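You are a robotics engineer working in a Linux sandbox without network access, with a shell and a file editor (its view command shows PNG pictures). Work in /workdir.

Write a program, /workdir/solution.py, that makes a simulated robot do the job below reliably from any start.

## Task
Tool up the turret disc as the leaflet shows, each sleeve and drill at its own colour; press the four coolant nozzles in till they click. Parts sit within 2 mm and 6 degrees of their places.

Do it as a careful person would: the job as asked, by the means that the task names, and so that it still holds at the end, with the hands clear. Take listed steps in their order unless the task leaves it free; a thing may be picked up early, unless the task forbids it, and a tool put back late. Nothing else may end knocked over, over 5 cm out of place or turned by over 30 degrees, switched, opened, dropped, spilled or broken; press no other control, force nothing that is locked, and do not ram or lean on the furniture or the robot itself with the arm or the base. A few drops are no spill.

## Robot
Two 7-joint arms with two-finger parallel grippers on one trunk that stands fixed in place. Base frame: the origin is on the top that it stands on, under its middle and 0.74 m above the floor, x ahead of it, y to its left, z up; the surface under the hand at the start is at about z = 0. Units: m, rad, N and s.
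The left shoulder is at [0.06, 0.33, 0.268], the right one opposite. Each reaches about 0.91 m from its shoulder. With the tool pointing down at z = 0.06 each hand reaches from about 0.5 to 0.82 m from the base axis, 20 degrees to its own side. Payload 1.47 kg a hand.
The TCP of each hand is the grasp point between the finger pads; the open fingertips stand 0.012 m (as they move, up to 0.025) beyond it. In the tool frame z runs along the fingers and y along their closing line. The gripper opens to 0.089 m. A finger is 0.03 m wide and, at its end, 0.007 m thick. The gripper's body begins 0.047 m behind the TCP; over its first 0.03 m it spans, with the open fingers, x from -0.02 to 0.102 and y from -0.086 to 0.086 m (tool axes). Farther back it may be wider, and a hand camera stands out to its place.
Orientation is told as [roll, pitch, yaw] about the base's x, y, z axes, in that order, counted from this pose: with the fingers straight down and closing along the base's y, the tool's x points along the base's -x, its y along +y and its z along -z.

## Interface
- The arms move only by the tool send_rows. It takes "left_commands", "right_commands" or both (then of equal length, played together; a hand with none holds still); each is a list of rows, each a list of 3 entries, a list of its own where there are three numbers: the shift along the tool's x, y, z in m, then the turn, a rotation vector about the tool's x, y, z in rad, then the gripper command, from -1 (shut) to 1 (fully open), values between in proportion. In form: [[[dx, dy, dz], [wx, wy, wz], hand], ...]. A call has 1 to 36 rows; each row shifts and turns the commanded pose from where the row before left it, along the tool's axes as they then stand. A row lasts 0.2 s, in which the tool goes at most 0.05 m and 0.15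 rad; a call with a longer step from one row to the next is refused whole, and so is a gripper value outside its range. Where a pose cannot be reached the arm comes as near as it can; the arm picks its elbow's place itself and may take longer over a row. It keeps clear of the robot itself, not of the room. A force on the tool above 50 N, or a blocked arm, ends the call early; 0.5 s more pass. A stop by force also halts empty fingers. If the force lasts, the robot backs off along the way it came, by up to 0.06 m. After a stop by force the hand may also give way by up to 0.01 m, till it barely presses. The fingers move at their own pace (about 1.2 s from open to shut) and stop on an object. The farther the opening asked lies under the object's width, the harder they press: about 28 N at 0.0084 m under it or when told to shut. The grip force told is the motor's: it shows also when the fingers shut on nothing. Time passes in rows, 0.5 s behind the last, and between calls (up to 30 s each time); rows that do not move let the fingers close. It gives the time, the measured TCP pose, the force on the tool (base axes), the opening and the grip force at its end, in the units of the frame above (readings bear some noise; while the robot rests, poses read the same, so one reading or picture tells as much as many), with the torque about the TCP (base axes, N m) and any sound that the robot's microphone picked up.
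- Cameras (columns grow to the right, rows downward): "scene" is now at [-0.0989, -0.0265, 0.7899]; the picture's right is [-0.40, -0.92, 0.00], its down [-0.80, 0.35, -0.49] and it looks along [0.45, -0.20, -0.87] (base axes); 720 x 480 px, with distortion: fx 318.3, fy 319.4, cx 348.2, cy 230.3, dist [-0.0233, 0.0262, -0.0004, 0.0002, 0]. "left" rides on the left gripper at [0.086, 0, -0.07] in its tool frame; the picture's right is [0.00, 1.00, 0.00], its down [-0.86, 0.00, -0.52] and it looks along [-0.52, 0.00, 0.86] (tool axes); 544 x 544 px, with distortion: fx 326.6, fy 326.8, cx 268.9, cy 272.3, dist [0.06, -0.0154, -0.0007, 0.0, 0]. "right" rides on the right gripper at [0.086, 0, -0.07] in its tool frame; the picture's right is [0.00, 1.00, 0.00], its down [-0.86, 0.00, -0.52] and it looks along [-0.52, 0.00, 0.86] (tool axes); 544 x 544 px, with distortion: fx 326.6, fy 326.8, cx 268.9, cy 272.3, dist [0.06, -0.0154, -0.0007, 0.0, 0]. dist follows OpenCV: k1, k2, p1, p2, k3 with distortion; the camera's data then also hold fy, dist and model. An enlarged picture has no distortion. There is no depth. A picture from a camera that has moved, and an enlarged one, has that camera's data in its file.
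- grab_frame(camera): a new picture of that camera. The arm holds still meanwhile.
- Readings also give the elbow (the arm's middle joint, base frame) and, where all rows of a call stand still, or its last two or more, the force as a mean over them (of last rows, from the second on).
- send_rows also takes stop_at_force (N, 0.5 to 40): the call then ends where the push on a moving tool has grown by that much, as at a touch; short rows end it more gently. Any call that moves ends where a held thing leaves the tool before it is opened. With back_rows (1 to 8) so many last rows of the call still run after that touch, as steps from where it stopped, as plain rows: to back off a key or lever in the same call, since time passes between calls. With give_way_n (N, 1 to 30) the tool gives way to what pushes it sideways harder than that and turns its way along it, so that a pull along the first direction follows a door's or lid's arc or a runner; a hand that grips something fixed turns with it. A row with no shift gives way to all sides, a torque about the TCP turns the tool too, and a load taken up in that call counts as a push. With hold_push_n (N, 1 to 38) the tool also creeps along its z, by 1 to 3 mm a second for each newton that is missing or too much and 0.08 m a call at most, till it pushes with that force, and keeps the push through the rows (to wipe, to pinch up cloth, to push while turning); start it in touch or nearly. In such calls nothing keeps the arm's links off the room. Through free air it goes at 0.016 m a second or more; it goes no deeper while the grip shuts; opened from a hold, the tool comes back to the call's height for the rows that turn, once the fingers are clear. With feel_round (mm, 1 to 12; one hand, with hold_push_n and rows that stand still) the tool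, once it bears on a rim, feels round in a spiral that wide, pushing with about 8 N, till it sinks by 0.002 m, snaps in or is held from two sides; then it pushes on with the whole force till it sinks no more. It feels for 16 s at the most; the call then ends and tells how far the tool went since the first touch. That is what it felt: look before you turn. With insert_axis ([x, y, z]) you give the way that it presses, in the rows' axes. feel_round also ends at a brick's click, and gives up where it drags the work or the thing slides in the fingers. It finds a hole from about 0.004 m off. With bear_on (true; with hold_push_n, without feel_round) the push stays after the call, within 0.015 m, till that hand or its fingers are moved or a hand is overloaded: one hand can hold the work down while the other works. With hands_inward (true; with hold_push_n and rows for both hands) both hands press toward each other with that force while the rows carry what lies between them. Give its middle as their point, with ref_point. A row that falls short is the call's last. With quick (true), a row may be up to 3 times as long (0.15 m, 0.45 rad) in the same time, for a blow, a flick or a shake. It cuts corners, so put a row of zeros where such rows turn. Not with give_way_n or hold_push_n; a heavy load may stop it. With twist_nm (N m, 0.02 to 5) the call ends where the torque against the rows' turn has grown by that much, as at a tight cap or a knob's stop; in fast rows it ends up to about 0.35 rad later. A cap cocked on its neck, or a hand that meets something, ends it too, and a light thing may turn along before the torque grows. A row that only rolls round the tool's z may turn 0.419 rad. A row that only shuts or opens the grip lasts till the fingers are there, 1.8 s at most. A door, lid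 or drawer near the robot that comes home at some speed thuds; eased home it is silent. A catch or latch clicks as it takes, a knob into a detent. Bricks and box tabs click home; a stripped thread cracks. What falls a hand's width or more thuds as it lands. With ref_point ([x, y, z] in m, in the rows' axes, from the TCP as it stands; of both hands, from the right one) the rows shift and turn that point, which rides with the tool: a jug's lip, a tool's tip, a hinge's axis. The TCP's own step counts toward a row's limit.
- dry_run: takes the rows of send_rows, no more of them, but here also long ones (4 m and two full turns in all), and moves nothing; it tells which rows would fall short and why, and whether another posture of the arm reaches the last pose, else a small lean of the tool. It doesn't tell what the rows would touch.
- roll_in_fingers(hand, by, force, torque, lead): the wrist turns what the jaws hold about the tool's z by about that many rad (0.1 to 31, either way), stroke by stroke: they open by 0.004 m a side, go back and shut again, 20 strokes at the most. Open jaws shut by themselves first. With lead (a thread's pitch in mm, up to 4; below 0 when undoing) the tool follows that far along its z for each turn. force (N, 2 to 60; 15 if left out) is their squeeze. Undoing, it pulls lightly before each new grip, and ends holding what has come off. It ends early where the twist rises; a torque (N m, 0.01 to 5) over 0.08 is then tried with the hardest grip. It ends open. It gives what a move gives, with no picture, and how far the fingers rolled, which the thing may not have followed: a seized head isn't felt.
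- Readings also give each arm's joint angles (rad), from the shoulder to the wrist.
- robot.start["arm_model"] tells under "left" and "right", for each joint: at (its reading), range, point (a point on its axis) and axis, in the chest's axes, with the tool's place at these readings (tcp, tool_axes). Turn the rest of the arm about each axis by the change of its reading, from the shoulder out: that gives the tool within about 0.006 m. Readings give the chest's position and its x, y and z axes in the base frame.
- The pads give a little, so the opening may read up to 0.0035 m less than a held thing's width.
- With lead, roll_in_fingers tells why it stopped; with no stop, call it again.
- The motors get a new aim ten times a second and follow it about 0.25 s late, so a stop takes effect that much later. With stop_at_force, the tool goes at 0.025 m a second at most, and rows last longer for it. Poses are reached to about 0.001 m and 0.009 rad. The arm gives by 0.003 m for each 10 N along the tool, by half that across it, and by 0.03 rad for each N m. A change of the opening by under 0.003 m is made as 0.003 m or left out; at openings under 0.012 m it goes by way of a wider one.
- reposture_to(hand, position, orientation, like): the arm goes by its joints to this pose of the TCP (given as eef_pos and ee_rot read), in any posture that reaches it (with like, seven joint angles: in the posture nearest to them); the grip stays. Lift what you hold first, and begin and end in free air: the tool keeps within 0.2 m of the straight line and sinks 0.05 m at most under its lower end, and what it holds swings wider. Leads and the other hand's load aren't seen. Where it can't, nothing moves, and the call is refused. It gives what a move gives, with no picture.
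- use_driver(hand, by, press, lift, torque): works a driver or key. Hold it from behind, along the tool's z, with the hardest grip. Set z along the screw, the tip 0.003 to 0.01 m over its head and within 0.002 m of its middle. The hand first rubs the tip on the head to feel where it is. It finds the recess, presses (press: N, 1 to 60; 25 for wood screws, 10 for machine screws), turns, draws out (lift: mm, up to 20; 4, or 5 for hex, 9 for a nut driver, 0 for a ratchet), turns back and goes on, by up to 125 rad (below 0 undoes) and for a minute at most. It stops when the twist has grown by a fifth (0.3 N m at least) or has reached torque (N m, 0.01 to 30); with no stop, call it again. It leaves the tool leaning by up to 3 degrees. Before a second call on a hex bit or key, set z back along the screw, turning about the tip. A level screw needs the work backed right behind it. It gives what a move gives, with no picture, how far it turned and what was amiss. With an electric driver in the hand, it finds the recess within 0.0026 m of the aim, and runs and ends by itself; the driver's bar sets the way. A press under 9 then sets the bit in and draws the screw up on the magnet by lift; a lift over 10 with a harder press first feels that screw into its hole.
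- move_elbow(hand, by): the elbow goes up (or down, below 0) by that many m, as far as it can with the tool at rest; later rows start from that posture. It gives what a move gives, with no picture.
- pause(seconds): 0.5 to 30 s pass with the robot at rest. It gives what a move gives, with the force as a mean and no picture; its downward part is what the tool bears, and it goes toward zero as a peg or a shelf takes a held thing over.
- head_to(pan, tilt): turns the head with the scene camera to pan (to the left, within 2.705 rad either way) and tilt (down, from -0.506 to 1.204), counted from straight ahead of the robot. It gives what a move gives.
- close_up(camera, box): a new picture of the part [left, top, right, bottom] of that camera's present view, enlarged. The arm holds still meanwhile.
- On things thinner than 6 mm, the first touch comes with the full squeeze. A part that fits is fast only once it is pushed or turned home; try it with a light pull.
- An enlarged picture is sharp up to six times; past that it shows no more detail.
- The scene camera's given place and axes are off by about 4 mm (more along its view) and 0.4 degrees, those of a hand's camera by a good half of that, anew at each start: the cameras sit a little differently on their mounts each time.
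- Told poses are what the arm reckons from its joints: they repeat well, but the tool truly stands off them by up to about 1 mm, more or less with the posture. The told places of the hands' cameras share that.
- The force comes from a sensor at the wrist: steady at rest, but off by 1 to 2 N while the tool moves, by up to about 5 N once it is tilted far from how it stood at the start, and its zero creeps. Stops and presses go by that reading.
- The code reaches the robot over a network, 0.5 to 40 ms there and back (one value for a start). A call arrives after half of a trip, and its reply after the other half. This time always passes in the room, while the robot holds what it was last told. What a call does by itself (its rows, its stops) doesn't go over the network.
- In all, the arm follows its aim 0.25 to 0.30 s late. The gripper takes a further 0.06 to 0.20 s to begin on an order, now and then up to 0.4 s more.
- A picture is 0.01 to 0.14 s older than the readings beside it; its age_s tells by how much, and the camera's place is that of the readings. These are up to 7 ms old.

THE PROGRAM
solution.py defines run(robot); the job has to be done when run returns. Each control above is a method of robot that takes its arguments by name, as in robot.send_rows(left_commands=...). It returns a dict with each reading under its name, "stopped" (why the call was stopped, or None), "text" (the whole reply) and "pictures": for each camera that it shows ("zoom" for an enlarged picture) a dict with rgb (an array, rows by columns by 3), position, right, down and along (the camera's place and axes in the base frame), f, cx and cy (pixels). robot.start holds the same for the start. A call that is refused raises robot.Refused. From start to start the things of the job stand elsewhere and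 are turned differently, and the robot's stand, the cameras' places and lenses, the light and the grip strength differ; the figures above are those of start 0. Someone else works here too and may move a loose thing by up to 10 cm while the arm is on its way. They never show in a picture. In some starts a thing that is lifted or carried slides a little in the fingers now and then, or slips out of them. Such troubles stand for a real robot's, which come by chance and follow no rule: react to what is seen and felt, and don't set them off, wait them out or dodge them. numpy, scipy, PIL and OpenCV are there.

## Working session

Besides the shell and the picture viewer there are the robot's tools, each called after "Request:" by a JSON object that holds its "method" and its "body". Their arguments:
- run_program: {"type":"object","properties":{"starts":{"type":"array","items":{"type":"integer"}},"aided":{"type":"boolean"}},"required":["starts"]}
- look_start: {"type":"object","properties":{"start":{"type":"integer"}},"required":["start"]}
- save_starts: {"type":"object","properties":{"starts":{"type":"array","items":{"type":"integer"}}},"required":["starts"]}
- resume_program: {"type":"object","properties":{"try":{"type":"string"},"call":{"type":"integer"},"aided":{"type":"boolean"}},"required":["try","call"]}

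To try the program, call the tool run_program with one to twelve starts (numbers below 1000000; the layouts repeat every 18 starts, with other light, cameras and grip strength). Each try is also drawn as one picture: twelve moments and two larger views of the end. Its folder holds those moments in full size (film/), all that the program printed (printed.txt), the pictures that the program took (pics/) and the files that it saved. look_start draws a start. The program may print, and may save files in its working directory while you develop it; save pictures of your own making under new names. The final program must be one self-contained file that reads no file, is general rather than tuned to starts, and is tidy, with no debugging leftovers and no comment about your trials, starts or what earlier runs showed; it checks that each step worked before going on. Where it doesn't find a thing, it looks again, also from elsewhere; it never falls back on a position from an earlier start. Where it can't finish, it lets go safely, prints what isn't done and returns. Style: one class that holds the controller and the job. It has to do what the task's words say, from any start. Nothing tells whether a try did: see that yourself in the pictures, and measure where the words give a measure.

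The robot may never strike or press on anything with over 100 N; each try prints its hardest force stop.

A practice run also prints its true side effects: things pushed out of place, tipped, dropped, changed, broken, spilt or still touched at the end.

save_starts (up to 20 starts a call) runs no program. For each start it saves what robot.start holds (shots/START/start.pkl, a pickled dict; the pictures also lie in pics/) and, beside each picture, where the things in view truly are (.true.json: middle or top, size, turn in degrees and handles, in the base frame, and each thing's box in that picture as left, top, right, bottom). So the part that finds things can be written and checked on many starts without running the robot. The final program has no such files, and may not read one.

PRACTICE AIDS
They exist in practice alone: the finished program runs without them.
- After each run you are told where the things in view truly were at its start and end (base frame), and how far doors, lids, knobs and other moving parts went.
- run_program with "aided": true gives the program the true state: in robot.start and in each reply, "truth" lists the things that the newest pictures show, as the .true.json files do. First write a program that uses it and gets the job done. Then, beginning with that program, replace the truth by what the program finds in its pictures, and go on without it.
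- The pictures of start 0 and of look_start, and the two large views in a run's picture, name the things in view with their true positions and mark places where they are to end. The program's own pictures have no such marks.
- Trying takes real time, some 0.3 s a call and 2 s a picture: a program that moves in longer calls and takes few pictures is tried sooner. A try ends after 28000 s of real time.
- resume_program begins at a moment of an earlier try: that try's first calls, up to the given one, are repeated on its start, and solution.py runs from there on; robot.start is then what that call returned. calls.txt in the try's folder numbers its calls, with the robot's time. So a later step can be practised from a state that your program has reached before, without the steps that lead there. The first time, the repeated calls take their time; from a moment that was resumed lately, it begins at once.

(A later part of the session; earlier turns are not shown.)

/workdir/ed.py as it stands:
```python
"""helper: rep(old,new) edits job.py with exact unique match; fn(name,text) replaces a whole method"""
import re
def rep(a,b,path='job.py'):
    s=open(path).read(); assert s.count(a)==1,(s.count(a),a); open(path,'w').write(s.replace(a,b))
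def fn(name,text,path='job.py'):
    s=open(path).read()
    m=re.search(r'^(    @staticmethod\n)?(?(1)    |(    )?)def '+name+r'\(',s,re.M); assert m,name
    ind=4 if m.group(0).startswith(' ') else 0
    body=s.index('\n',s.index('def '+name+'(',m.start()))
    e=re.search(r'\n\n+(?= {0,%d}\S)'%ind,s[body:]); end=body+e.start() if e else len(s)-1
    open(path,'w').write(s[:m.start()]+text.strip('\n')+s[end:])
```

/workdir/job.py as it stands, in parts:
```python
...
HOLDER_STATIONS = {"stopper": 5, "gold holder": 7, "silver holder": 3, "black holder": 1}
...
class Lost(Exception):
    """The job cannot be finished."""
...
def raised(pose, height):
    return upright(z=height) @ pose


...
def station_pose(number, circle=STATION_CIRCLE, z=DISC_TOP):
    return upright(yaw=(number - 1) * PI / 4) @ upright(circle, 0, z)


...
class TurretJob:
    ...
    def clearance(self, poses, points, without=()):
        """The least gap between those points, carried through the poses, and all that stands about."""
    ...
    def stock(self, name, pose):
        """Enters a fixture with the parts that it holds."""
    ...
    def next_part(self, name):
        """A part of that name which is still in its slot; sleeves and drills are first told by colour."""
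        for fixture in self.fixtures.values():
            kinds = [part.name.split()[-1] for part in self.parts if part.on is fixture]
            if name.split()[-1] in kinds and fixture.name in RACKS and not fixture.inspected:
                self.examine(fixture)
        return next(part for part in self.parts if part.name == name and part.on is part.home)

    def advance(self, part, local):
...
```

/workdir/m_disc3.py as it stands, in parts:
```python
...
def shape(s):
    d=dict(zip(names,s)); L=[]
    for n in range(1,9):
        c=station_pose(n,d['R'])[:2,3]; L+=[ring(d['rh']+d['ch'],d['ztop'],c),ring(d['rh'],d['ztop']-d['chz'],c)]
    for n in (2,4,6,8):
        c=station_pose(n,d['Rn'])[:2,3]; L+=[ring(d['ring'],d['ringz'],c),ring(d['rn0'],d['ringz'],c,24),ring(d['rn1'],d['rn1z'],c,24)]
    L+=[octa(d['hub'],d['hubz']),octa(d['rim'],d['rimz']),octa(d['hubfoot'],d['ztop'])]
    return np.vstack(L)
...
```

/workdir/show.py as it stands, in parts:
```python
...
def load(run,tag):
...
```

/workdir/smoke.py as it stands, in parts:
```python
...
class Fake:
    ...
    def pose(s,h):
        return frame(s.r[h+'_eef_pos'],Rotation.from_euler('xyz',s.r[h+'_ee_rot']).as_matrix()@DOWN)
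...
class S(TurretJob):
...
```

```bash
cd /workdir && ./build && time python3 smoke.py 021_start2 2>&1 | tail -40
```

```text
===== nozzle right to disc [-0.88  0.42  0.05  5.59  0.    0.  ] [0.29 0.26 0.1  5.21 0.   0.  ] 0
===== nozzle right to disc [-0.78  0.46  0.05  5.5   0.    0.  ] [0.54 0.29 0.1  5.48 0.   0.  ] 0
===== nozzle right to disc [-0.7   0.5   0.05  5.42  0.    0.  ] [0.23 0.34 0.1  5.27 0.   0.  ] 0
===== nozzle right to disc [-0.64  0.54  0.05  5.35  0.    0.  ] [0.43 0.36 0.1  5.07 0.   0.  ] 0
===== stopper right to disc [-0.33  0.32  0.07  3.05  0.    0.  ] [0.29 0.4  0.1  2.85 0.   0.  ] 0
===== gold holder right to disc [1.   0.41 0.07 3.6  0.   0.  ] [0.62 0.36 0.1  4.1  0.   0.  ] 0
===== silver holder right to disc [1.3  0.37 0.07 3.3  0.   0.  ] [0.07 0.29 0.1  1.5  0.   0.  ] 0
===== black holder right to disc [-0.26  0.2   0.07  4.56 -0.1   0.  ] [ 0.51  0.23  0.1   2.63 -0.1   0.  ] 0
===== boring holder right to disc [0.88 0.44 0.08 1.11 0.   0.  ] [0.21 0.23 0.11 4.24 0.   0.  ] 0
===== boring holder right to disc [1.15 0.39 0.08 3.46 0.   0.  ] [0.67 0.29 0.11 4.83 0.   0.  ] 0
===== boring holder right to disc [-0.16  0.14  0.08  0.79  0.4   0.  ] [0.16 0.36 0.11 1.67 0.4  0.  ] 0
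===== boring holder right to disc [-0.31  0.26  0.08  0.94  0.    0.  ] [0.47 0.4  0.11 2.94 0.   0.  ] 0
===== red sleeve right to disc [-0.62  0.47  0.05  3.24  0.    0.  ] [0.21 0.23 0.13 3.19 0.   0.  ] 0
===== yellow sleeve right to disc [-0.56  0.51  0.05  3.18  0.    0.  ] [0.67 0.29 0.13 3.26 0.   0.  ] 0
===== blue sleeve right to disc [-0.79  0.38  0.05  3.41  0.    0.  ] [0.13 0.36 0.13 3.27 0.   0.  ] 0
===== green sleeve right to disc [-0.7   0.42  0.05  3.32  0.    0.  ] [0.47 0.4  0.13 3.46 0.   0.  ] 0
===== red drill right to disc [0.88 0.6  0.08 2.26 0.   0.  ] [0.21 0.23 0.15 2.15 0.   0.  ] 0
===== yellow drill right to disc [0.82 0.64 0.09 2.32 0.   0.  ] [0.67 0.29 0.16 2.21 0.   0.  ] 0
===== blue drill right to disc [0.76 0.68 0.1  2.38 0.   0.  ] [0.13 0.36 0.17 2.22 0.   0.  ] 0
===== green drill right to disc [0.96 0.57 0.11 2.18 0.   0.  ] [0.47 0.4  0.18 2.41 0.   0.  ] 0
calls 219
real	0m7.448s
user	0m7.449s
sys	0m0.116s
```

```bash
cd /workdir && python3 - <<'E'
from ed import *
rep('''        return next(part for part in self.parts if part.name == name and part.on is part.home)
''','''        for part in self.parts:
            if part.name == name and part.on is part.home:
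                return part
        raise Lost(f"there is no {name} left in the racks")
''')
E
./build && python3 smoke.py 021_start2 | tail -1
```

```text
calls 219
```

Request:
{"method": "run_program", "body": {"starts": [3,7]}}

```text
start 3: the program ran to its end; ended at 1320 s after 744 calls; force stops 2, the hardest at 50 N; side effects: none; picture: runs/027_start3/film.png
truly, at the start (base frame, m): black roughing holder middle [0.224, -0.438, 0.035], turned -79.0 degrees; gold threading holder middle [0.425, -0.042, 0.035], turned 88.0 degrees; orange blanking stopper middle [0.343, -0.399, 0.036], turned -79.0 degrees; boring holder middle [0.362, -0.055, 0.041], turned 88.0 degrees; boring holder middle [0.486, -0.059, 0.041], turned 88.0 degrees; boring holder middle [0.16, -0.437, 0.041], turned -79.0 degrees; boring holder middle [0.282, -0.413, 0.041], turned -79.0 degrees; green reducing sleeve middle [0.425, -0.568, 0.023], turned -107.0 degrees; machine reamer middle [0.37, 0.164, 0.063], turned -123.0 degrees; red reducing sleeve middle [0.479, -0.585, 0.023], turned -107.0 degrees; spotting drill middle [0.417, 0.134, 0.049], turned -123.0 degrees; yellow reducing sleeve middle [0.532, -0.601, 0.023], turned -107.0 degrees; core drill middle [0.464, 0.103, 0.054], turned -123.0 degrees; blue reducing sleeve middle [0.372, -0.551, 0.023], turned -107.0 degrees; stub drill middle [0.511, 0.072, 0.059], turned -123.0 degrees; coolant nozzle middle [0.357, -0.599, 0.038], turned -107.0 degrees
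truly, at the end (base frame, m): black roughing holder middle [0.242, -0.22, 0.065], turned 180.0 degrees; silver finishing holder middle [0.35, -0.332, 0.065], turned -90.0 degrees; gold threading holder middle [0.35, -0.11, 0.065], turned 90.0 degrees; orange blanking stopper middle [0.442, -0.22, 0.066], turned -90.0 degrees; boring holder middle [0.283, -0.153, 0.071], turned 135.0 degrees; boring holder middle [0.283, -0.287, 0.071], turned -135.0 degrees; boring holder middle [0.417, -0.287, 0.071], turned -44.0 degrees; boring holder middle [0.417, -0.153, 0.071], turned 45.0 degrees; green reducing sleeve middle [0.415, -0.155, 0.101], turned -44.0 degrees; machine reamer middle [0.415, -0.155, 0.137], turned -165.0 degrees; red reducing sleeve middle [0.285, -0.285, 0.101], turned -75.0 degrees; spotting drill middle [0.285, -0.285, 0.123], turned -166.0 degrees; core drill middle [0.286, -0.155, 0.128], turned -134.0 degrees; blue reducing sleeve middle [0.415, -0.286, 0.101], turned -75.0 degrees; stub drill middle [0.415, -0.286, 0.133], turned -165.0 degrees; coolant nozzle middle [0.388, -0.258, 0.088], turned -45.0 degrees
DROP boring holder [ 0.001 -0.     0.1  ]
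Trying again, as the boring holder slipped out of the fingers.
DROP boring holder [-0.   0.   0.1]
Trying again, as the boring holder slipped out of the fingers.
Trying again, as a move ended early (stopped in row 6 (right hand): the force on the tool passed its limit at 50 N (the readings are from after the stop); the commanded pose is now the measured one).
Trying again, as a move ended early (stopped in row 4 (right hand): the force on the tool passed its limit at 50 N (the readings are from after the stop); the commanded pose is now the measured one).
DROP boring holder [0.    0.001 0.087]
Trying again, as the boring holder slipped out of the fingers.
DROP boring holder [0.    0.    0.096]
Trying again, as the boring holder slipped out of the fingers.
DROP boring holder [0.    0.001 0.1  ]
Trying again, as the boring holder slipped out of the fingers.

start 7: the program ran to its end; ended at 638 s after 488 calls; force stops 0; side effects: none; picture: runs/027_start7/film.png
truly, at the start (base frame, m): black roughing holder middle [0.335, -0.445, 0.035], turned -103.0 degrees; gold threading holder middle [0.315, -0.027, 0.035], turned 109.0 degrees; orange blanking stopper middle [0.459, -0.456, 0.036], turned -103.0 degrees; boring holder middle [0.379, -0.021, 0.041], turned 109.0 degrees; boring holder middle [0.277, -0.419, 0.041], turned -103.0 degrees; boring holder middle [0.398, -0.446, 0.041], turned -103.0 degrees; green reducing sleeve middle [0.398, -0.601, 0.023], turned -66.0 degrees; red reducing sleeve middle [0.449, -0.578, 0.023], turned -66.0 degrees; yellow reducing sleeve middle [0.5, -0.555, 0.023], turned -66.0 degrees; blue reducing sleeve middle [0.347, -0.624, 0.023], turned -66.0 degrees; stub drill middle [0.338, 0.135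, 0.059], turned -74.0 degrees; coolant nozzle middle [0.368, -0.67, 0.038], turned -66.0 degrees; coolant nozzle middle [0.419, -0.647, 0.038], turned -66.0 degrees; coolant nozzle middle [0.47, -0.624, 0.038], turned -66.0 degrees; coolant nozzle middle [0.521, -0.601, 0.038], turned -66.0 degrees; leaflet middle [0.628, -0.131, 0.133], turned -90.0 degrees
truly, at the end (base frame, m): black roughing holder middle [0.242, -0.22, 0.065], turned 180.0 degrees; silver finishing holder middle [0.35, -0.332, 0.065], turned -90.0 degrees; gold threading holder middle [0.35, -0.11, 0.065], turned 90.0 degrees; orange blanking stopper middle [0.442, -0.22, 0.067], turned -81.0 degrees; boring holder middle [0.283, -0.153, 0.071], turned 136.0 degrees; boring holder middle [0.283, -0.287, 0.071], turned -134.0 degrees; boring holder middle [0.418, -0.287, 0.071], turned -43.0 degrees; boring holder middle [0.417, -0.153, 0.071], turned 45.0 degrees; green reducing sleeve middle [0.415, -0.155, 0.101], turned -15.0 degrees; machine reamer middle [0.415, -0.155, 0.137], turned -135.0 degrees; red reducing sleeve middle [0.285, -0.285, 0.101], turned -15.0 degrees; spotting drill middle [0.285, -0.285, 0.123], turned -125.0 degrees; yellow reducing sleeve middle [0.285, -0.155, 0.101], turned -15.0 degrees; core drill middle [0.286, -0.155, 0.128], turned -105.0 degrees; stub drill middle [0.415, -0.285, 0.133], turned -135.0 degrees; coolant nozzle middle [0.313, -0.258, 0.088], turned -14.0 degrees
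```

```bash
cd /workdir && ./lg 027_start3 190 | grep -n "=====\|DROP\|TROUBLE\|confirm\|free" ; grep -n "spotted\|respot" runs/027_start3/log.txt; ls runs/027_start3; tail -1 runs/027_start3/log.txt; grep free runs/027_start7/log.txt; tail -1 runs/027_start7/log.txt
```

```text
3:[60s c27 v10] free [[0.11, -0.18, 0.0], [0.23, -0.58, 0.0], [0.11, 0.1, 0.0], [0.15, -0.66, 0.0], [0.27, -0.7, 0.0], [0.03, 0.18, 0.0], [0.39, -0.74, 0.0]]
15:[119s c62 v20] ===== nozzle right to disc [-0.74  0.4   0.05  5.14 -0.   -0.  ] [ 0.28  0.26  0.1   5.21 -0.   -0.  ] 0
37:[150s c89 v24] ===== nozzle right to disc [-0.69  0.45  0.05  5.09  0.    0.  ] [ 0.53  0.29  0.1   4.96 -0.   -0.  ] 0
57:[181s c114 v28] ===== nozzle right to disc [-0.64  0.51  0.05  5.05 -0.   -0.  ] [0.22 0.34 0.1  5.27 0.   0.  ] 0
87:[221s c148 v33] ===== nozzle right to disc [-0.61  0.56  0.05  5.01  0.   -0.  ] [0.42 0.36 0.1  5.07 0.   0.  ] 0
115:[265s c185 v39] ===== stopper right to disc [-0.24  0.29  0.07  3.57  0.   -0.  ] [0.28 0.4  0.1  2.86 0.   0.  ] 0
150:[312s c227 v44] ===== gold holder right to disc [ 0.64  0.45  0.07  0.9  -0.    0.  ] [ 0.61  0.35  0.1   0.96 -0.    0.  ] 0
164:[333s c244 v48] ===== silver holder right to disc [ 0.86  0.37  0.07  3.82 -0.1  -0.  ] [ 0.06  0.29  0.1   1.51 -0.1   0.  ] 0
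181:[367s c267 v52] ===== black holder right to disc [-0.53  0.19  0.07  2.28 -0.1   0.  ] [ 0.51  0.23  0.1   5.76 -0.1  -0.  ] 0
202:[399s c289 v56] ===== boring holder right to disc [ 0.56  0.5   0.08  0.97 -0.    0.  ] [ 0.2   0.23  0.11  3.72 -0.   -0.  ] 0
215:[429s c307 v60] ===== boring holder right to disc [ 0.73  0.41  0.08  3.41 -0.    0.  ] [ 0.66  0.29  0.11  4.31  0.   -0.  ] 0
220:[440s c314 v61] DROP boring holder tool [ 0.3638 -0.0582  0.1386] home [ 0.36289043 -0.05818641  0.03874169] stopped in row 7 (right hand): the held thing left the tool; the commanded pose i
221:[440s c314 v61] TROUBLE the boring holder slipped out of the fingers
224:[500s c334 v68] confirmed 0.36 0.85 [ 0.361 -0.057  0.04   0.003  0.005  1.566] 1.0
225:[500s c335 v68] ===== boring holder right to disc [0.74 0.41 0.08 3.45 0.   0.  ] [ 0.66  0.29  0.11  4.31  0.   -0.  ] 0
230:[522s c342 v69] DROP boring holder tool [ 0.3614 -0.0571  0.139 ] home [ 0.36165653 -0.05734588  0.03907211] stopped in row 7 (right hand): the held thing left the tool; the commanded pose i
231:[522s c342 v69] TROUBLE the boring holder slipped out of the fingers
234:[582s c363 v77] confirmed 0.35 0.85 [ 0.361 -0.057  0.039  0.001  0.004  1.561] 1.0
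235:[582s c364 v77] ===== boring holder right to disc [ 0.74  0.41  0.08  3.44 -0.    0.  ] [ 0.66  0.29  0.11  4.31  0.   -0.  ] 0
240:[603s c371 v78] TROUBLE a move ended early (stopped in row 6 (right hand): the force on the tool passed its limit at 50 N (the readings are from after the stop); the commanded pose is now th
243:[663s c392 v86] confirmed 0.36 0.87 [ 0.36  -0.057  0.039 -0.003  0.002  1.597] 1.0
244:[663s c393 v86] ===== boring holder right to disc [ 0.74  0.41  0.08  3.47 -0.    0.  ] [ 0.66  0.29  0.11  4.31  0.   -0.  ] 0
249:[684s c400 v87] TROUBLE a move ended early (stopped in row 4 (right hand): the force on the tool passed its limit at 50 N (the readings are from after the stop); the commanded pose is now th
252:[744s c421 v95] confirmed 0.36 0.85 [ 0.358 -0.056  0.04  -0.001  0.003  1.648] 1.0
253:[744s c422 v95] ===== boring holder right to disc [ 0.74  0.41  0.08  3.52  0.   -0.  ] [ 0.66  0.29  0.11  4.31  0.   -0.  ] 0
258:[765s c429 v96] DROP boring holder tool [ 0.3587 -0.0558  0.1261] home [ 0.35860063 -0.05643158  0.03956095] stopped in row 7 (right hand): the held thing left the tool; the commanded pose i
259:[765s c429 v96] TROUBLE the boring holder slipped out of the fingers
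262:[827s c450 v104] confirmed 0.22 0.64 [ 0.359 -0.055  0.041  0.001 -0.002  1.724] 1.0
263:[827s c451 v104] ===== boring holder right to disc [ 0.75  0.41  0.08  3.6  -0.   -0.  ] [ 0.66  0.29  0.11  4.31  0.   -0.  ] 0
268:[847s c458 v105] DROP boring holder tool [ 0.359  -0.0553  0.1359] home [ 0.35866214 -0.05533219  0.040151  ] stopped in row 6 (right hand): the held thing left the tool; the commanded pose 
269:[847s c458 v105] TROUBLE the boring holder slipped out of the fingers
272:[908s c479 v113] confirmed 0.37 0.81 [ 0.359 -0.054  0.041 -0.001  0.     1.707] 1.0
273:[908s c480 v113] ===== boring holder right to disc [ 0.75  0.41  0.08  3.58  0.   -0.  ] [ 0.66  0.29  0.11  4.31  0.   -0.  ] 0
278:[929s c487 v114] DROP boring holder tool [ 0.3589 -0.053   0.1401] home [ 0.35859368 -0.05378965  0.04000778] stopped in row 6 (right hand): the held thing left the tool; the commanded pose 
279:[929s c487 v114] TROUBLE the boring holder slipped out of the fingers
282:[989s c508 v122] confirmed 0.24 0.64 [ 0.357 -0.051  0.041 -0.006 -0.004  1.705] 1.0
283:[989s c509 v122] ===== boring holder right to disc [ 0.75  0.41  0.08  3.57  0.   -0.  ] [ 0.66  0.29  0.11  4.31  0.   -0.  ] 0
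296:[1022s c526 v126] ===== boring holder right to disc [-0.81  0.15  0.08  3.09 -0.2  -0.  ] [ 0.12  0.36  0.11  2.75 -0.2  -0.  ] 0
309:[1047s c543 v130] ===== boring holder right to disc [-0.35  0.24  0.08  1.58  0.    0.  ] [ 0.45  0.4   0.11  2.94 -0.    0.  ] 0
322:[1072s c560 v134] ===== red sleeve right to disc [-0.55  0.49  0.05  2.86 -0.    0.  ] [ 0.2   0.23  0.13  2.68 -0.   -0.  ] 0
335:[1096s c577 v138] ===== yellow sleeve right to disc [-0.52  0.55  0.05  2.84 -0.   -0.  ] [0.66 0.29 0.13 2.74 0.   0.  ] 0
348:[1120s c594 v142] ===== blue sleeve right to disc [-0.62  0.38  0.05  2.93 -0.   -0.  ] [ 0.12  0.36  0.13  2.75 -0.   -0.  ] 0
361:[1143s c611 v146] ===== green sleeve right to disc [-0.58  0.44  0.05  2.89  0.    0.  ] [ 0.45  0.4   0.13  2.94 -0.    0.  ] 0
384:[1180s c642 v151] ===== red drill right to disc [ 0.91  0.59  0.08  1.64 -0.   -0.  ] [ 0.2   0.23  0.15  1.63  0.   -0.  ] 0
412:[1224s c678 v156] ===== yellow drill right to disc [ 0.82  0.59  0.09  1.74 -0.    0.  ] [ 0.66  0.29  0.16  1.69 -0.   -0.  ] 0
425:[1248s c695 v160] ===== blue drill right to disc [0.73 0.6  0.1  1.82 0.   0.  ] [0.12 0.36 0.17 1.7  0.   0.  ] 0
438:[1272s c712 v164] ===== green drill right to disc [ 1.01  0.58  0.11  1.55 -0.   -0.  ] [ 0.46  0.4   0.18  1.37 -0.   -0.  ] 0
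274:[450s c321 v63] respot gold carrier 0.4 [-0.032  0.06   0.001  0.     0.    -1.047]
276:[459s c328 v66] spotted boring holder [ 0.364 -0.058  0.05 ] 0.33 0.81 [ 0.362 -0.057  0.039 -0.003 -0.001  1.564]
285:[527s c346 v70] respot block 0.7 [-0.008  0.001  0.003 -0.    -0.     0.105]
287:[533s c350 v72] respot gold carrier 0.4 [-0.032  0.06   0.001  0.    -0.    -1.047]
289:[542s c357 v75] spotted boring holder [ 0.362 -0.057  0.05 ] 0.35 0.84 [ 0.361 -0.057  0.039  0.     0.003  1.564]
297:[608s c375 v79] respot block 0.7 [-0.008  0.002  0.002 -0.     0.     0.   ]
299:[614s c379 v81] respot gold carrier 0.4 [-0.032  0.06   0.001  0.     0.    -1.047]
301:[622s c386 v84] spotted boring holder [ 0.358 -0.06   0.05 ] 0.35 0.83 [ 0.36  -0.056  0.039  0.001 -0.001  1.599]
309:[689s c404 v88] respot block 0.7 [-0.008  0.002  0.002 -0.     0.    -0.   ]
311:[695s c408 v90] respot gold carrier 0.4 [-0.032  0.06   0.001 -0.     0.    -1.047]
313:[704s c415 v93] spotted boring holder [ 0.358 -0.058  0.05 ] 0.33 0.81 [ 0.358 -0.056  0.04  -0.002 -0.002  1.652]
322:[771s c433 v97] respot block 0.7 [-0.008  0.002  0.002 -0.     0.    -0.   ]
324:[777s c437 v99] respot gold carrier 0.4 [-0.034  0.052  0.    -0.     0.    -1.047]
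326:[786s c444 v102] spotted boring holder [ 0.359 -0.056  0.05 ] 0.33 0.8 [ 0.359 -0.055  0.04  -0.005 -0.004  1.715]
335:[852s c462 v106] respot block 0.7 [-0.008  0.002  0.002  0.    -0.    -0.   ]
337:[858s c466 v108] respot gold carrier 0.4 [-0.032  0.06  -0.    -0.     0.    -1.047]
339:[867s c473 v111] spotted boring holder [ 0.359 -0.055  0.05 ] 0.37 0.84 [ 0.359 -0.054  0.04   0.002  0.001  1.695]
348:[934s c491 v115] respot block 0.7 [-0.008  0.001  0.002 -0.     0.     0.105]
350:[939s c495 v117] respot gold carrier 0.41 [-0.034  0.052 -0.     0.     0.    -1.047]
352:[948s c502 v120] spotted boring holder [ 0.359 -0.053  0.05 ] 0.36 0.83 [ 0.357 -0.051  0.04   0.004 -0.007  1.707]
calls.txt
film
film.png
fits
log.txt
pics
printed.txt
replies.txt
search_068.jpg
search_077.jpg
search_086.jpg
search_095.jpg
search_104.jpg
search_113.jpg
search_122.jpg
solution.py
states
[1320s c744 v169] real time 2020.0700528621674 cpu 535.180155075
[26s c14 v4] free [[0.19, -0.62, 0.0], [0.23, -0.74, 0.0]]
[638s c488 v99] real time 849.4216063022614 cpu 44.300732164
```

View /workdir/runs/027_start3/film.png

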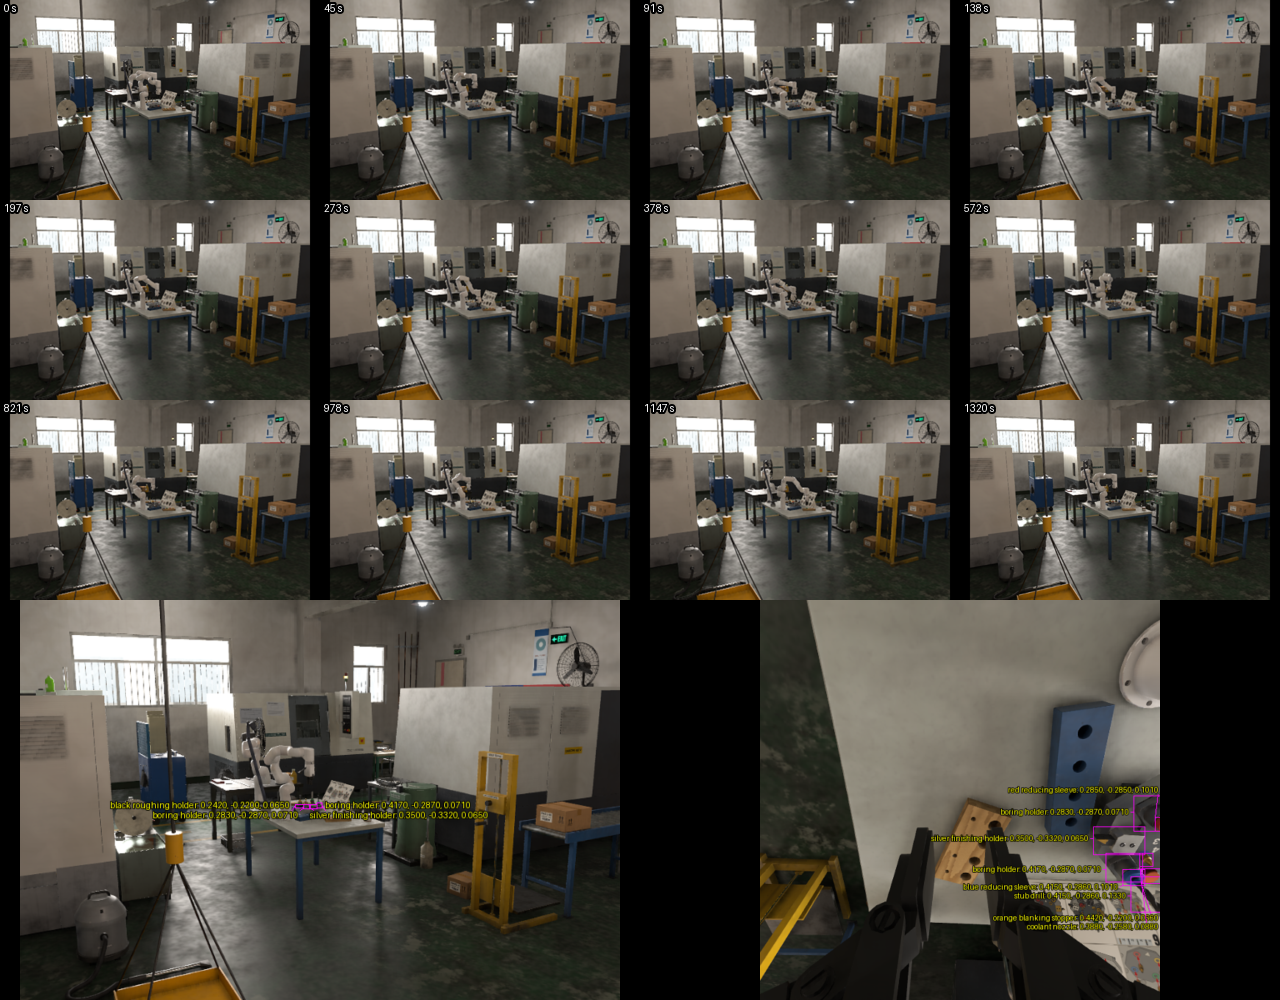

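```bash
cd /workdir && ./lg 027_start3 190 | sed -n 215,250p; awk '$1>=307 && $1<=316 || $1>=364 && $1<=373 || $1>=393 && $1<=402 || $1>=509 && $1<=520' runs/027_start3/replies.txt | cut -c1-330
```

```text
[429s c307 v60] ===== boring holder right to disc [ 0.73  0.41  0.08  3.41 -0.    0.  ] [ 0.66  0.29  0.11  4.31  0.   -0.  ] 0
[433s c310 v61] fit gold carrier 508 0.79 [-1.24 -0.01 -0.06  1.23  0.87  1.4 ]
[433s c310 v61] fit boring holder 418 0.81 [ 0.04 -0.04  0.    0.01  0.01  2.96]
[436s c312 v61] down None [-0.1 -0.3  0. ] [-0.12  0.28  0.23 -2.   -1.99  2.43]
[438s c313 v61] shut 0.0389 [0.1 0.2 0. ] [-0.    0.09  0.23 -2.    0.01  0.44]
[440s c314 v61] DROP boring holder tool [ 0.3638 -0.0582  0.1386] home [ 0.36289043 -0.05818641  0.03874169] stopped in row 7 (right hand): the held thing left the tool; the commanded pose i
[440s c314 v61] TROUBLE the boring holder slipped out of the fingers
[445s c318 v62] fit block 794 0.59 [ -7.7   -4.99  -3.07   2.95   2.63 -62.59]
[450s c322 v64] fit gold carrier 278 0.9 [ 2.41  0.92 -0.38  0.33  2.25 -1.26]
[500s c334 v68] confirmed 0.36 0.85 [ 0.361 -0.057  0.04   0.003  0.005  1.566] 1.0
[500s c335 v68] ===== boring holder right to disc [0.74 0.41 0.08 3.45 0.   0.  ] [ 0.66  0.29  0.11  4.31  0.   -0.  ] 0
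[515s c338 v69] fit gold carrier 509 0.7 [ -1.63   0.41   0.71  -0.32  -1.25 -23.73]
[515s c338 v69] fit boring holder 417 0.82 [-0.08  0.03 -0.    0.01  0.01 20.94]
[518s c340 v69] down None [-0.3 -0.5  0. ] [-0.48  0.14  0.56  2.   -1.99 -2.47]
[520s c341 v69] shut 0.0389 [ 0.4 -0.7  0.1] [ 0.42  0.08  0.16  2.    0.01 -2.48]
[522s c342 v69] DROP boring holder tool [ 0.3614 -0.0571  0.139 ] home [ 0.36165653 -0.05734588  0.03907211] stopped in row 7 (right hand): the held thing left the tool; the commanded pose i
[522s c342 v69] TROUBLE the boring holder slipped out of the fingers
[527s c347 v71] fit block 773 0.92 [-0.7   0.47  1.19  0.58  3.31 -0.87]
[533s c351 v73] fit gold carrier 280 0.91 [ 3.13  1.06 -0.67 -0.35  1.03 24.04]
[582s c363 v77] confirmed 0.35 0.85 [ 0.361 -0.057  0.039  0.001  0.004  1.561] 1.0
[582s c364 v77] ===== boring holder right to disc [ 0.74  0.41  0.08  3.44 -0.    0.  ] [ 0.66  0.29  0.11  4.31  0.   -0.  ] 0
[597s c367 v78] fit gold carrier 516 0.69 [ -1.82  -0.28   0.55   0.11  -0.22 -28.46]
[597s c367 v78] fit boring holder 419 0.84 [-0.04  0.   -0.    0.    0.01 31.38]
[600s c369 v78] down None [-0.4 -0.3  0.2] [-0.   -0.15  0.43 -2.    2.01  1.61]
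[602s c370 v78] shut 0.0389 [-0.5 -0.7  0.4] [-0.09 -0.1   0.23 -2.    2.01  1.61]
[603s c371 v78] TROUBLE a move ended early (stopped in row 6 (right hand): the force on the tool passed its limit at 50 N (the readings are from after the stop); the commanded pose is now th
[608s c376 v80] fit block 776 0.93 [-0.14  0.1   0.02  0.91  3.43  2.01]
[614s c380 v82] fit gold carrier 279 0.91 [ 2.31  0.99 -0.49 -0.1   1.64 27.78]
[663s c392 v86] confirmed 0.36 0.87 [ 0.36  -0.057  0.039 -0.003  0.002  1.597] 1.0
[663s c393 v86] ===== boring holder right to disc [ 0.74  0.41  0.08  3.47 -0.    0.  ] [ 0.66  0.29  0.11  4.31  0.   -0.  ] 0
[678s c396 v87] fit gold carrier 507 0.72 [-1.52  0.35  0.81  0.81  0.14 14.37]
[678s c396 v87] fit boring holder 417 0.86 [-0.01 -0.03 -0.    0.    0.01 -9.57]
[681s c398 v87] down None [-0.3 -0.4  0.2] [-0.29  0.41  0.36 -3.99  2.01 -3.4 ]
[683s c399 v87] shut 0.0389 [-0.6  0.6  0.3] [-0.2   0.36  0.26 -3.99  3.01 -3.4 ]
[684s c400 v87] TROUBLE a move ended early (stopped in row 4 (right hand): the force on the tool passed its limit at 50 N (the readings are from after the stop); the commanded pose is now th
[689s c405 v89] fit block 774 0.93 [ 0.03 -0.04 -0.32  0.53  3.22 -1.53]
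307 dry_run right {'right_commands': 22} None None None F None w None None j None None ['every row is in reach']
308 dry_run right {'right_commands': 10} None None None F None w None None j None None ['every row is in reach']
309 send_rows right {'right_commands': 12} 432.6 [0.3627, -0.0563, 0.145] [0.002, -0.002, -2.133] F [-0.1, -0.3, 0.2] w 0.0508 0.0 j [0.449, -0.093, 0.284, 2.396, 0.033, 0.836, -0.298] None []
311 send_rows right {'right_commands': 3} 434.0 [0.3629, -0.0579, 0.1029] [0.002, -0.002, -2.133] F [0.0, -0.4, 0.0] w 0.0508 0.2 j [0.445, -0.003, 0.288, 2.443, 0.0, 0.703, -0.276] None []
312 send_rows right {'right_commands': 6, 'stop_at_force': 8} 435.8 [0.3631, -0.0584, 0.0775] [0.002, -0.002, -2.133] F [-0.1, -0.3, 0.0] w 0.0508 0.1 j [0.443, 0.058, 0.286, 2.464, -0.031, 0.623, -0.255] None []
313 send_rows right {'right_commands': 1} 437.7 [0.363, -0.0582, 0.0775] [0.002, 0.0, -2.131] F [0.1, 0.2, 0.0] w 0.0389 27.8 j [0.443, 0.058, 0.286, 2.464, -0.03, 0.623, -0.255] None []
314 send_rows right {'right_commands': 8} 439.6 [0.3638, -0.0582, 0.1386] [0.005, 0.005, -2.131] F [0.0, -0.3, -0.1] w 0.0096 1.5 j [0.443, -0.086, 0.286, 2.412, 0.03, 0.806, -0.302] stopped in row 7 (right hand): the held thing left the tool; the commanded pose is now the measured one ['stopped in row 7 (right hand): the held t
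315 send_rows right {'right_commands': 8} 441.8 [0.363, -0.0581, 0.2093] [0.005, 0.005, -2.131] F [0.0, -0.4, -0.2] w 0.0 22.4 j [0.445, -0.199, 0.276, 2.302, 0.059, 1.025, -0.326] None []
316 dry_run right {'right_commands': 10} None None None F None w None None j None None ['every row is in reach']
364 dry_run right {'right_commands': 31} None None None F None w None None j None None ['every row is in reach']
365 dry_run right {'right_commands': 19} None None None F None w None None j None None ['every row is in reach']
366 send_rows right {'right_commands': 21} 597.2 [0.3608, -0.0556, 0.1445] [0.002, 0.002, -2.103] F [-0.4, -0.4, 0.2] w 0.0508 0.0 j [1.031, -0.096, -0.29, 2.403, -0.038, 0.829, -0.269] None []
368 send_rows right {'right_commands': 3} 598.7 [0.3615, -0.057, 0.1033] [0.002, 0.002, -2.103] F [-0.2, -0.5, 0.4] w 0.0508 0.0 j [1.025, -0.01, -0.288, 2.449, -0.005, 0.7, -0.298] None []
369 send_rows right {'right_commands': 6, 'stop_at_force': 8} 600.5 [0.3609, -0.0567, 0.0775] [0.002, 0.002, -2.103] F [-0.4, -0.3, 0.2] w 0.0508 0.1 j [1.019, 0.054, -0.279, 2.47, 0.024, 0.618, -0.319] None []
370 send_rows right {'right_commands': 1} 601.8 [0.3609, -0.0568, 0.0777] [0.002, 0.002, -2.103] F [-0.5, -0.7, 0.4] w 0.0389 27.9 j [1.019, 0.054, -0.279, 2.47, 0.023, 0.618, -0.318] None []
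371 send_rows right {'right_commands': 8} 603.4 [0.3589, -0.0594, 0.09] [-0.002, -0.009, -2.103] F [0.4, 0.8, -3.3] w 0.0389 27.3 j [1.012, 0.019, -0.276, 2.461, 0.007, 0.67, -0.307] stopped in row 6 (right hand): the force on the tool passed its limit at 50 N (the readings are from after the stop); the commanded pose is now the
372 send_rows right {'right_commands': 8} 604.6 [0.3582, -0.0599, 0.1254] [0.0, -0.005, -2.105] F [-0.3, -0.7, 0.0] w 0.0177 1.9 j [1.005, -0.068, -0.269, 2.435, -0.028, 0.777, -0.279] stopped in row 5 (right hand): the held thing left the tool; the commanded pose is now the measured one ['stops so far: 1, the hardest at 50 N', 
373 dry_run right {'right_commands': 12} None None None F None w None None j None None ['every row is in reach']
393 dry_run right {'right_commands': 31} None None None F None w None None j None None ['every row is in reach']
394 dry_run right {'right_commands': 19} None None None F None w None None j None None ['every row is in reach']
395 send_rows right {'right_commands': 21} 678.0 [0.3606, -0.0556, 0.1445] [0.003, 0.004, -2.068] F [-0.5, -0.4, 0.2] w 0.0508 0.1 j [1.494, -0.127, -0.747, 2.403, -0.119, 0.833, -0.241] None ['stops so far: 1, the hardest at 50 N']
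397 send_rows right {'right_commands': 3} 679.5 [0.3604, -0.0564, 0.1029] [0.003, 0.004, -2.068] F [-0.4, -0.3, 0.1] w 0.0508 0.1 j [1.494, -0.014, -0.754, 2.452, -0.017, 0.696, -0.321] None ['stops so far: 1, the hardest at 50 N']
398 send_rows right {'right_commands': 7, 'stop_at_force': 8} 681.4 [0.3601, -0.0572, 0.0779] [0.004, 0.002, -2.06] F [-0.3, -0.4, 0.2] w 0.0508 0.1 j [1.484, 0.066, -0.74, 2.471, 0.073, 0.62, -0.398] None ['stops so far: 1, the hardest at 50 N']
399 send_rows right {'right_commands': 1} 683.2 [0.3601, -0.0571, 0.078] [0.004, 0.003, -2.06] F [-0.6, 0.6, 0.3] w 0.0389 27.8 j [1.484, 0.066, -0.74, 2.471, 0.075, 0.618, -0.398] None ['stops so far: 1, the hardest at 50 N']
400 send_rows right {'right_commands': 8} 684.3 [0.3588, -0.0583, 0.0813] [0.002, -0.002, -2.059] F [2.0, -0.3, -2.6] w 0.0389 27.9 j [1.48, 0.051, -0.738, 2.473, 0.054, 0.632, -0.384] stopped in row 4 (right hand): the force on the tool passed its limit at 50 N (the readings are from after the stop); the commanded pose is now t
401 send_rows right {'right_commands': 7} 685.7 [0.3583, -0.0585, 0.1296] [0.002, 0.0, -2.059] F [-0.7, -0.5, -0.1] w 0.0 22.2 j [1.459, -0.099, -0.717, 2.431, -0.094, 0.785, -0.272] stopped in row 5 (right hand): the held thing left the tool; the commanded pose is now the measured one ['stops so far: 2, the hardest at 50 N', 's
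402 dry_run right {'right_commands': 12} None None None F None w None None j None None ['every row is in reach']
509 dry_run right {'right_commands': 29} None None None F None w None None j None None ['every row is in reach']
510 dry_run right {'right_commands': 18} None None None F None w None None j None None ['every row is in reach']
511 send_rows right {'right_commands': 20} 1004.4 [0.3572, -0.0507, 0.1448] [-0.002, 0.0, -1.956] F [-0.7, -0.6, 0.6] w 0.0505 0.1 j [2.327, 0.874, -1.752, 2.321, 0.93, 1.23, -1.131] None ['stops so far: 2, the hardest at 50 N']
513 send_rows right {'right_commands': 3} 1005.8 [0.357, -0.052, 0.1043] [-0.002, 0.002, -1.948] F [-0.8, -0.5, 0.4] w 0.0505 0.1 j [2.278, 0.885, -1.635, 2.361, 1.016, 1.143, -1.178] None ['stops so far: 2, the hardest at 50 N']
514 send_rows right {'right_commands': 7, 'stop_at_force': 8} 1007.8 [0.3565, -0.0511, 0.079] [-0.002, 0.002, -1.948] F [-0.6, -0.6, 0.5] w 0.0505 0.1 j [2.238, 0.887, -1.55, 2.374, 1.068, 1.086, -1.197] None ['stops so far: 2, the hardest at 50 N']
515 send_rows right {'right_commands': 1} 1009.7 [0.3566, -0.0511, 0.079] [0.0, 0.002, -1.948] F [-0.1, -0.2, 0.6] w 0.0389 27.5 j [2.239, 0.887, -1.55, 2.375, 1.07, 1.086, -1.196] None ['stops so far: 2, the hardest at 50 N']
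516 send_rows right {'right_commands': 8} 1011.9 [0.3566, -0.0511, 0.1456] [0.0, 0.002, -1.948] F [-0.7, -0.5, -3.6] w 0.0389 28.2 j [2.334, 0.874, -1.758, 2.325, 0.929, 1.229, -1.14] None ['stops so far: 2, the hardest at 50 N']
517 dry_run right {'right_commands': 8} None None None F None w None None j None None ['every row is in reach']
518 send_rows right {'right_commands': 10} 1014.5 [0.2868, -0.155, 0.1754] [0.0, -0.003, -1.316] F [-0.8, -0.5, -3.4] w 0.0389 27.8 j [2.773, 0.972, -2.238, 2.67, 0.737, 1.297, -1.813] None ['stops so far: 2, the hardest at 50 N']
```

```bash
cd /workdir && ./lg 027_start3 190 | sed -n 150,164p; cat mont.py; python3 mont.py 3 450 runs/027_start3/fits/061.jpg runs/027_start3/fits/064.jpg runs/027_start3/fits/047.jpg; ls v | head -50; ls shots
```

```text
[312s c227 v44] ===== gold holder right to disc [ 0.64  0.45  0.07  0.9  -0.    0.  ] [ 0.61  0.35  0.1   0.96 -0.    0.  ] 0
[315s c230 v45] fit gold carrier 579 0.6 [ 0.37  0.4   0.04  0.9  -1.63 -1.06]
[315s c230 v45] fit gold holder 250 0.52 [-0.02 -0.33 -0.    0.   -0.01  0.44]
[318s c232 v45] down None [-0.2  0.   1.5] [ 0.35 -0.3  -0.64  2.    2.   -1.38]
[320s c233 v45] shut 0.0461 [ 0.9 -0.4  2.9] [ 0.14 -0.79 -1.14  3.    2.   -1.39]
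[324s c237 v46] fit disc 710 0.75 [ 0.07  0.98 -0.07  2.54  0.22  1.66]
[324s c238 v47] fit gold holder 232 0.62 [-0.17 -0.07  0.15 -0.17 19.3   1.41]
[324s c238 v47] fit gold holder 231 0.83 [-0.32 -0.06 -3.47 -0.6   1.45  2.13]
[324s c238 v47] held 0.78 [ 0.3 -0.1 -0.5  0.6  1.4 -2.1]
[330s c240 v47] lower stopped in row 15 (r [-0.1  0.1 -5.6] [-0.32  0.11 -0.19 -5.61 -5.56 -5.94]
[330s c240 v47] proud 0.2
[333s c243 v48] fit disc 680 0.59 [-0.41 -0.18 -0.04  3.25  1.76 -0.7 ]
[333s c243 v48] fit gold holder 212 0.75 [  0.21  -0.01  -0.45   2.1  -15.02   5.69]
[333s c243 v48] sits 0.75 [  0.2  -0.   -0.3   2.2 -15.    5.7]
[333s c244 v48] ===== silver holder right to disc [ 0.86  0.37  0.07  3.82 -0.1  -0.  ] [ 0.06  0.29  0.1   1.51 -0.1   0.  ] 0
import cv2,numpy as np,sys
def mont(files,out,cols,rot=False,size=None):
    ims=[cv2.imread(f) if isinstance(f,str) else f for f in files]
    if rot: ims=[i[::-1,::-1] for i in ims]
    if size: ims=[cv2.resize(i,(size,int(size*i.shape[0]/i.shape[1])),interpolation=cv2.INTER_AREA) for i in ims]
    h=max(i.shape[0] for i in ims); w=max(i.shape[1] for i in ims)
    rows=(len(ims)+cols-1)//cols
    M=np.zeros((rows*h,cols*w,3),np.uint8)
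    for k,i in enumerate(ims): M[k//cols*h:k//cols*h+i.shape[0],k%cols*w:k%cols*w+i.shape[1]]=i
    cv2.imwrite(out,M)
if __name__=='__main__':
    mont(sys.argv[3:],'v/a.png',int(sys.argv[1]),size=int(sys.argv[2]) or None)
a.png
b.png
f1.txt
f2.txt
left.png
right.png
scene0.png
scene1.png
scene2.png
0
1
10
11
12
13
14
15
16
17
2
3
4
5
6
7
8
9
```

View /workdir/v/a.png

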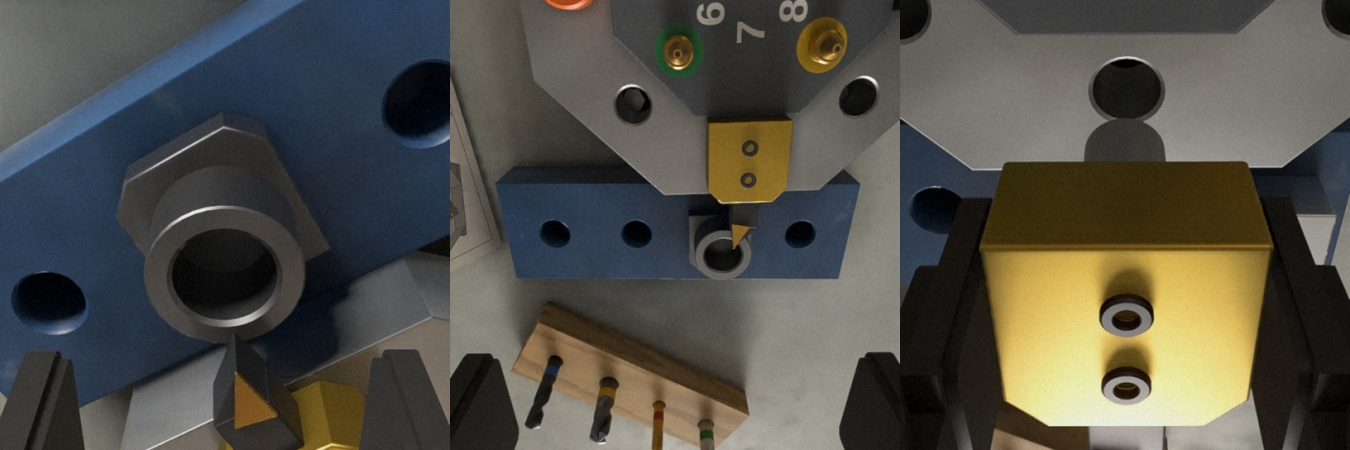

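```bash
cd /workdir && cat > lay.py <<'E'
"""layouts as measured in earlier runs (offline use only)"""
import glob,pickle,re,numpy as np
from smoke import *
def layouts():
    L={}
    for d in sorted(glob.glob('runs/02[0-9]_start*'))+sorted(glob.glob('runs/03*_start*')):
        n=int(d.split('start')[1])
        fs=sorted(glob.glob(d+'/states/*.pkl'))
        if fs:
            st=pickle.load(open(fs[-1],'rb')); P={k:f.pose for k,f in st['fixtures'].items()}
            q=sum(getattr(f,'inspected',0) for f in st['fixtures'].values())
        elif glob.glob(d+'/drops.pkl'):
            P=pickle.load(open(d+'/drops.pkl','rb'))[0]['fixtures']; q=5
        else: continue
        if (n%18 not in L or q>L[n%18][0]) and '027_start3' not in d: L[n%18]=(q,P,d)
    return L
def scene(P):
    f=Fake(); j=S(f); f.job=j
    for k,p in P.items(): j.stock(k,p)
    for p,c in zip([p for p in j.parts if 'drill' in p.name],['blue','yellow','red','green']): p.name=c+' drill'; p.shape=j.shapes[p.name]
    return j
if __name__=='__main__':
    np.set_printoptions(suppress=True,linewidth=200,precision=3)
    for n,(q,P,d) in sorted(layouts().items()):
        j=scene(P); disc=j.fixtures['disc']; out=[]
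        mounted=[Record(name=k,shape=j.shapes[k],pose=disc.pose@station_pose(s)) for k,s in HOLDER_STATIONS.items()]
        parts=list(j.parts); fx=dict(j.fixtures)
        for p in parts:
            j.parts=mounted; j.fixtures={'disc':disc}; j.columns=[]
            c=j.clearance([raised(p.pose,h) for h in np.arange(0.035,0.12,0.004)] + [raised(p.pose,h) for h in (0.025,0.03)],p.shape.points[p.shape.points[:,2]>-0.001])
            if c<0.016: out.append(f"{p.name}@{p.home.name}:{c*1000:.0f}")
        print(n,q,d[5:],out)
E
python3 lay.py
```

```text
0 5 020_start0 ['boring holder@gold carrier:-0', 'boring holder@orange carrier:3']
1 5 026_start1 ['boring holder@gold carrier:6', 'black holder@orange carrier:6', 'boring holder@orange carrier:-3']
2 5 021_start2 []
3 4 021_start3 ['boring holder@gold carrier:-5', 'stopper@orange carrier:10']
4 5 021_start4 ['stopper@orange carrier:3']
5 5 020_start5 ['gold holder@gold carrier:3']
6 5 021_start6 ['black holder@orange carrier:8', 'boring holder@orange carrier:15']
7 5 027_start7 ['gold holder@gold carrier:9']
8 5 021_start8 ['gold holder@gold carrier:-2', 'boring holder@gold carrier:0']
9 5 021_start9 []
10 5 026_start10 ['boring holder@gold carrier:-2', 'boring holder@orange carrier:11']
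11 4 021_start11 []
12 5 021_start12 ['gold holder@gold carrier:2', 'black holder@orange carrier:14']
13 5 026_start13 ['boring holder@orange carrier:5', 'stopper@orange carrier:14']
14 5 024_start14 ['boring holder@gold carrier:3', 'black holder@orange carrier:5', 'boring holder@orange carrier:9']
15 5 026_start15 ['boring holder@gold carrier:8']
16 5 024_start16 []
17 5 026_start17 ['boring holder@gold carrier:5']
```

```bash
cd /workdir && for d in runs/00[2-6]*; do echo $d; ls $d/pics | tr '\n' ' '; echo; done; ls pics | head
```

```text
runs/002_start0
000_left.json 000_left.png 000_right.json 000_right.png 000_scene.json 000_scene.png 002_zoom.json 002_zoom.png 003_zoom.json 003_zoom.png 006_left.json 006_left.png 007_zoom.json 007_zoom.png 
runs/003_start0
000_left.json 000_left.png 000_right.json 000_right.png 000_scene.json 000_scene.png 004_left.json 004_left.png 006_left.json 006_left.png 008_left.json 008_left.png 
runs/004_start0
000_left.json 000_left.png 000_right.json 000_right.png 000_scene.json 000_scene.png 003_left.json 003_left.png 004_zoom.json 004_zoom.png 005_zoom.json 005_zoom.png 006_zoom.json 006_zoom.png 007_zoom.json 007_zoom.png 008_zoom.json 008_zoom.png 010_left.json 010_left.png 011_zoom.json 011_zoom.png 012_zoom.json 012_zoom.png 016_left.json 016_left.png 018_left.json 018_left.png 020_left.json 020_left.png 025_right.json 025_right.png 028_right.json 028_right.png 
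runs/005_start0
000_left.json 000_left.png 000_right.json 000_right.png 000_scene.json 000_scene.png 005_right.json 005_right.png 006_zoom.json 006_zoom.png 009_right.json 009_right.png 010_zoom.json 010_zoom.png 012_right.json 012_right.png 013_zoom.json 013_zoom.png 015_right.json 015_right.png 016_zoom.json 016_zoom.png 019_right.json 019_right.png 020_zoom.json 020_zoom.png 022_right.json 022_right.png 023_zoom.json 023_zoom.png 026_right.json 026_right.png 027_zoom.json 027_zoom.png 029_right.json 029_right.png 030_zoom.json 030_zoom.png 032_right.json 032_right.png 033_zoom.json 033_zoom.png 036_right.json 036_right.png 037_zoom.json 037_zoom.png 039_right.json 039_right.png 040_zoom.json 040_zoom.png 042_right.json 042_right.png 043_zoom.json 043_zoom.png 046_right.json 046_right.png 047_zoom.json 047_zoom.png 049_right.json 049_right.png 050_zoom.json 050_zoom.png 054_right.json 054_right.png 055_zoom.json 055_zoom.png 057_right.json 057_right.png 058_zoom.json 058_zoom.png 061_right.json 061_right.png 062_zoom.json 062_zoom.png 064_right.json 064_right.png 065_zoom.json 065_zoom.png 069_right.json 069_right.png 070_zoom.json 070_zoom.png 072_right.json 072_right.png 073_zoom.json 073_zoom.png 076_right.json 076_right.png 077_zoom.json 077_zoom.png 079_right.json 079_right.png 080_zoom.json 080_zoom.png 082_right.json 082_right.png 083_zoom.json 083_zoom.png 086_right.json 086_right.png 087_zoom.json 087_zoom.png 
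runs/006_start1
000_left.json 000_left.png 000_right.json 000_right.png 000_scene.json 000_scene.png 005_left.json 005_left.png 010_right.json 010_right.png 013_right.json 013_right.png 015_right.json 015_right.png 018_right.json 018_right.png 019_zoom.json 019_zoom.png 
runs/006_start2
000_left.json 000_left.png 000_right.json 000_right.png 000_scene.json 000_scene.png 005_left.json 005_left.png 009_right.json 009_right.png 011_right.json 011_right.png 014_right.json 014_right.png 016_right.json 016_right.png 017_zoom.json 017_zoom.png 
```

```bash
cd /workdir && python3 mont.py 3 500 runs/004_start0/pics/00[4-8]_zoom.png runs/004_start0/pics/011_zoom.png
```

```text
(no output)
```

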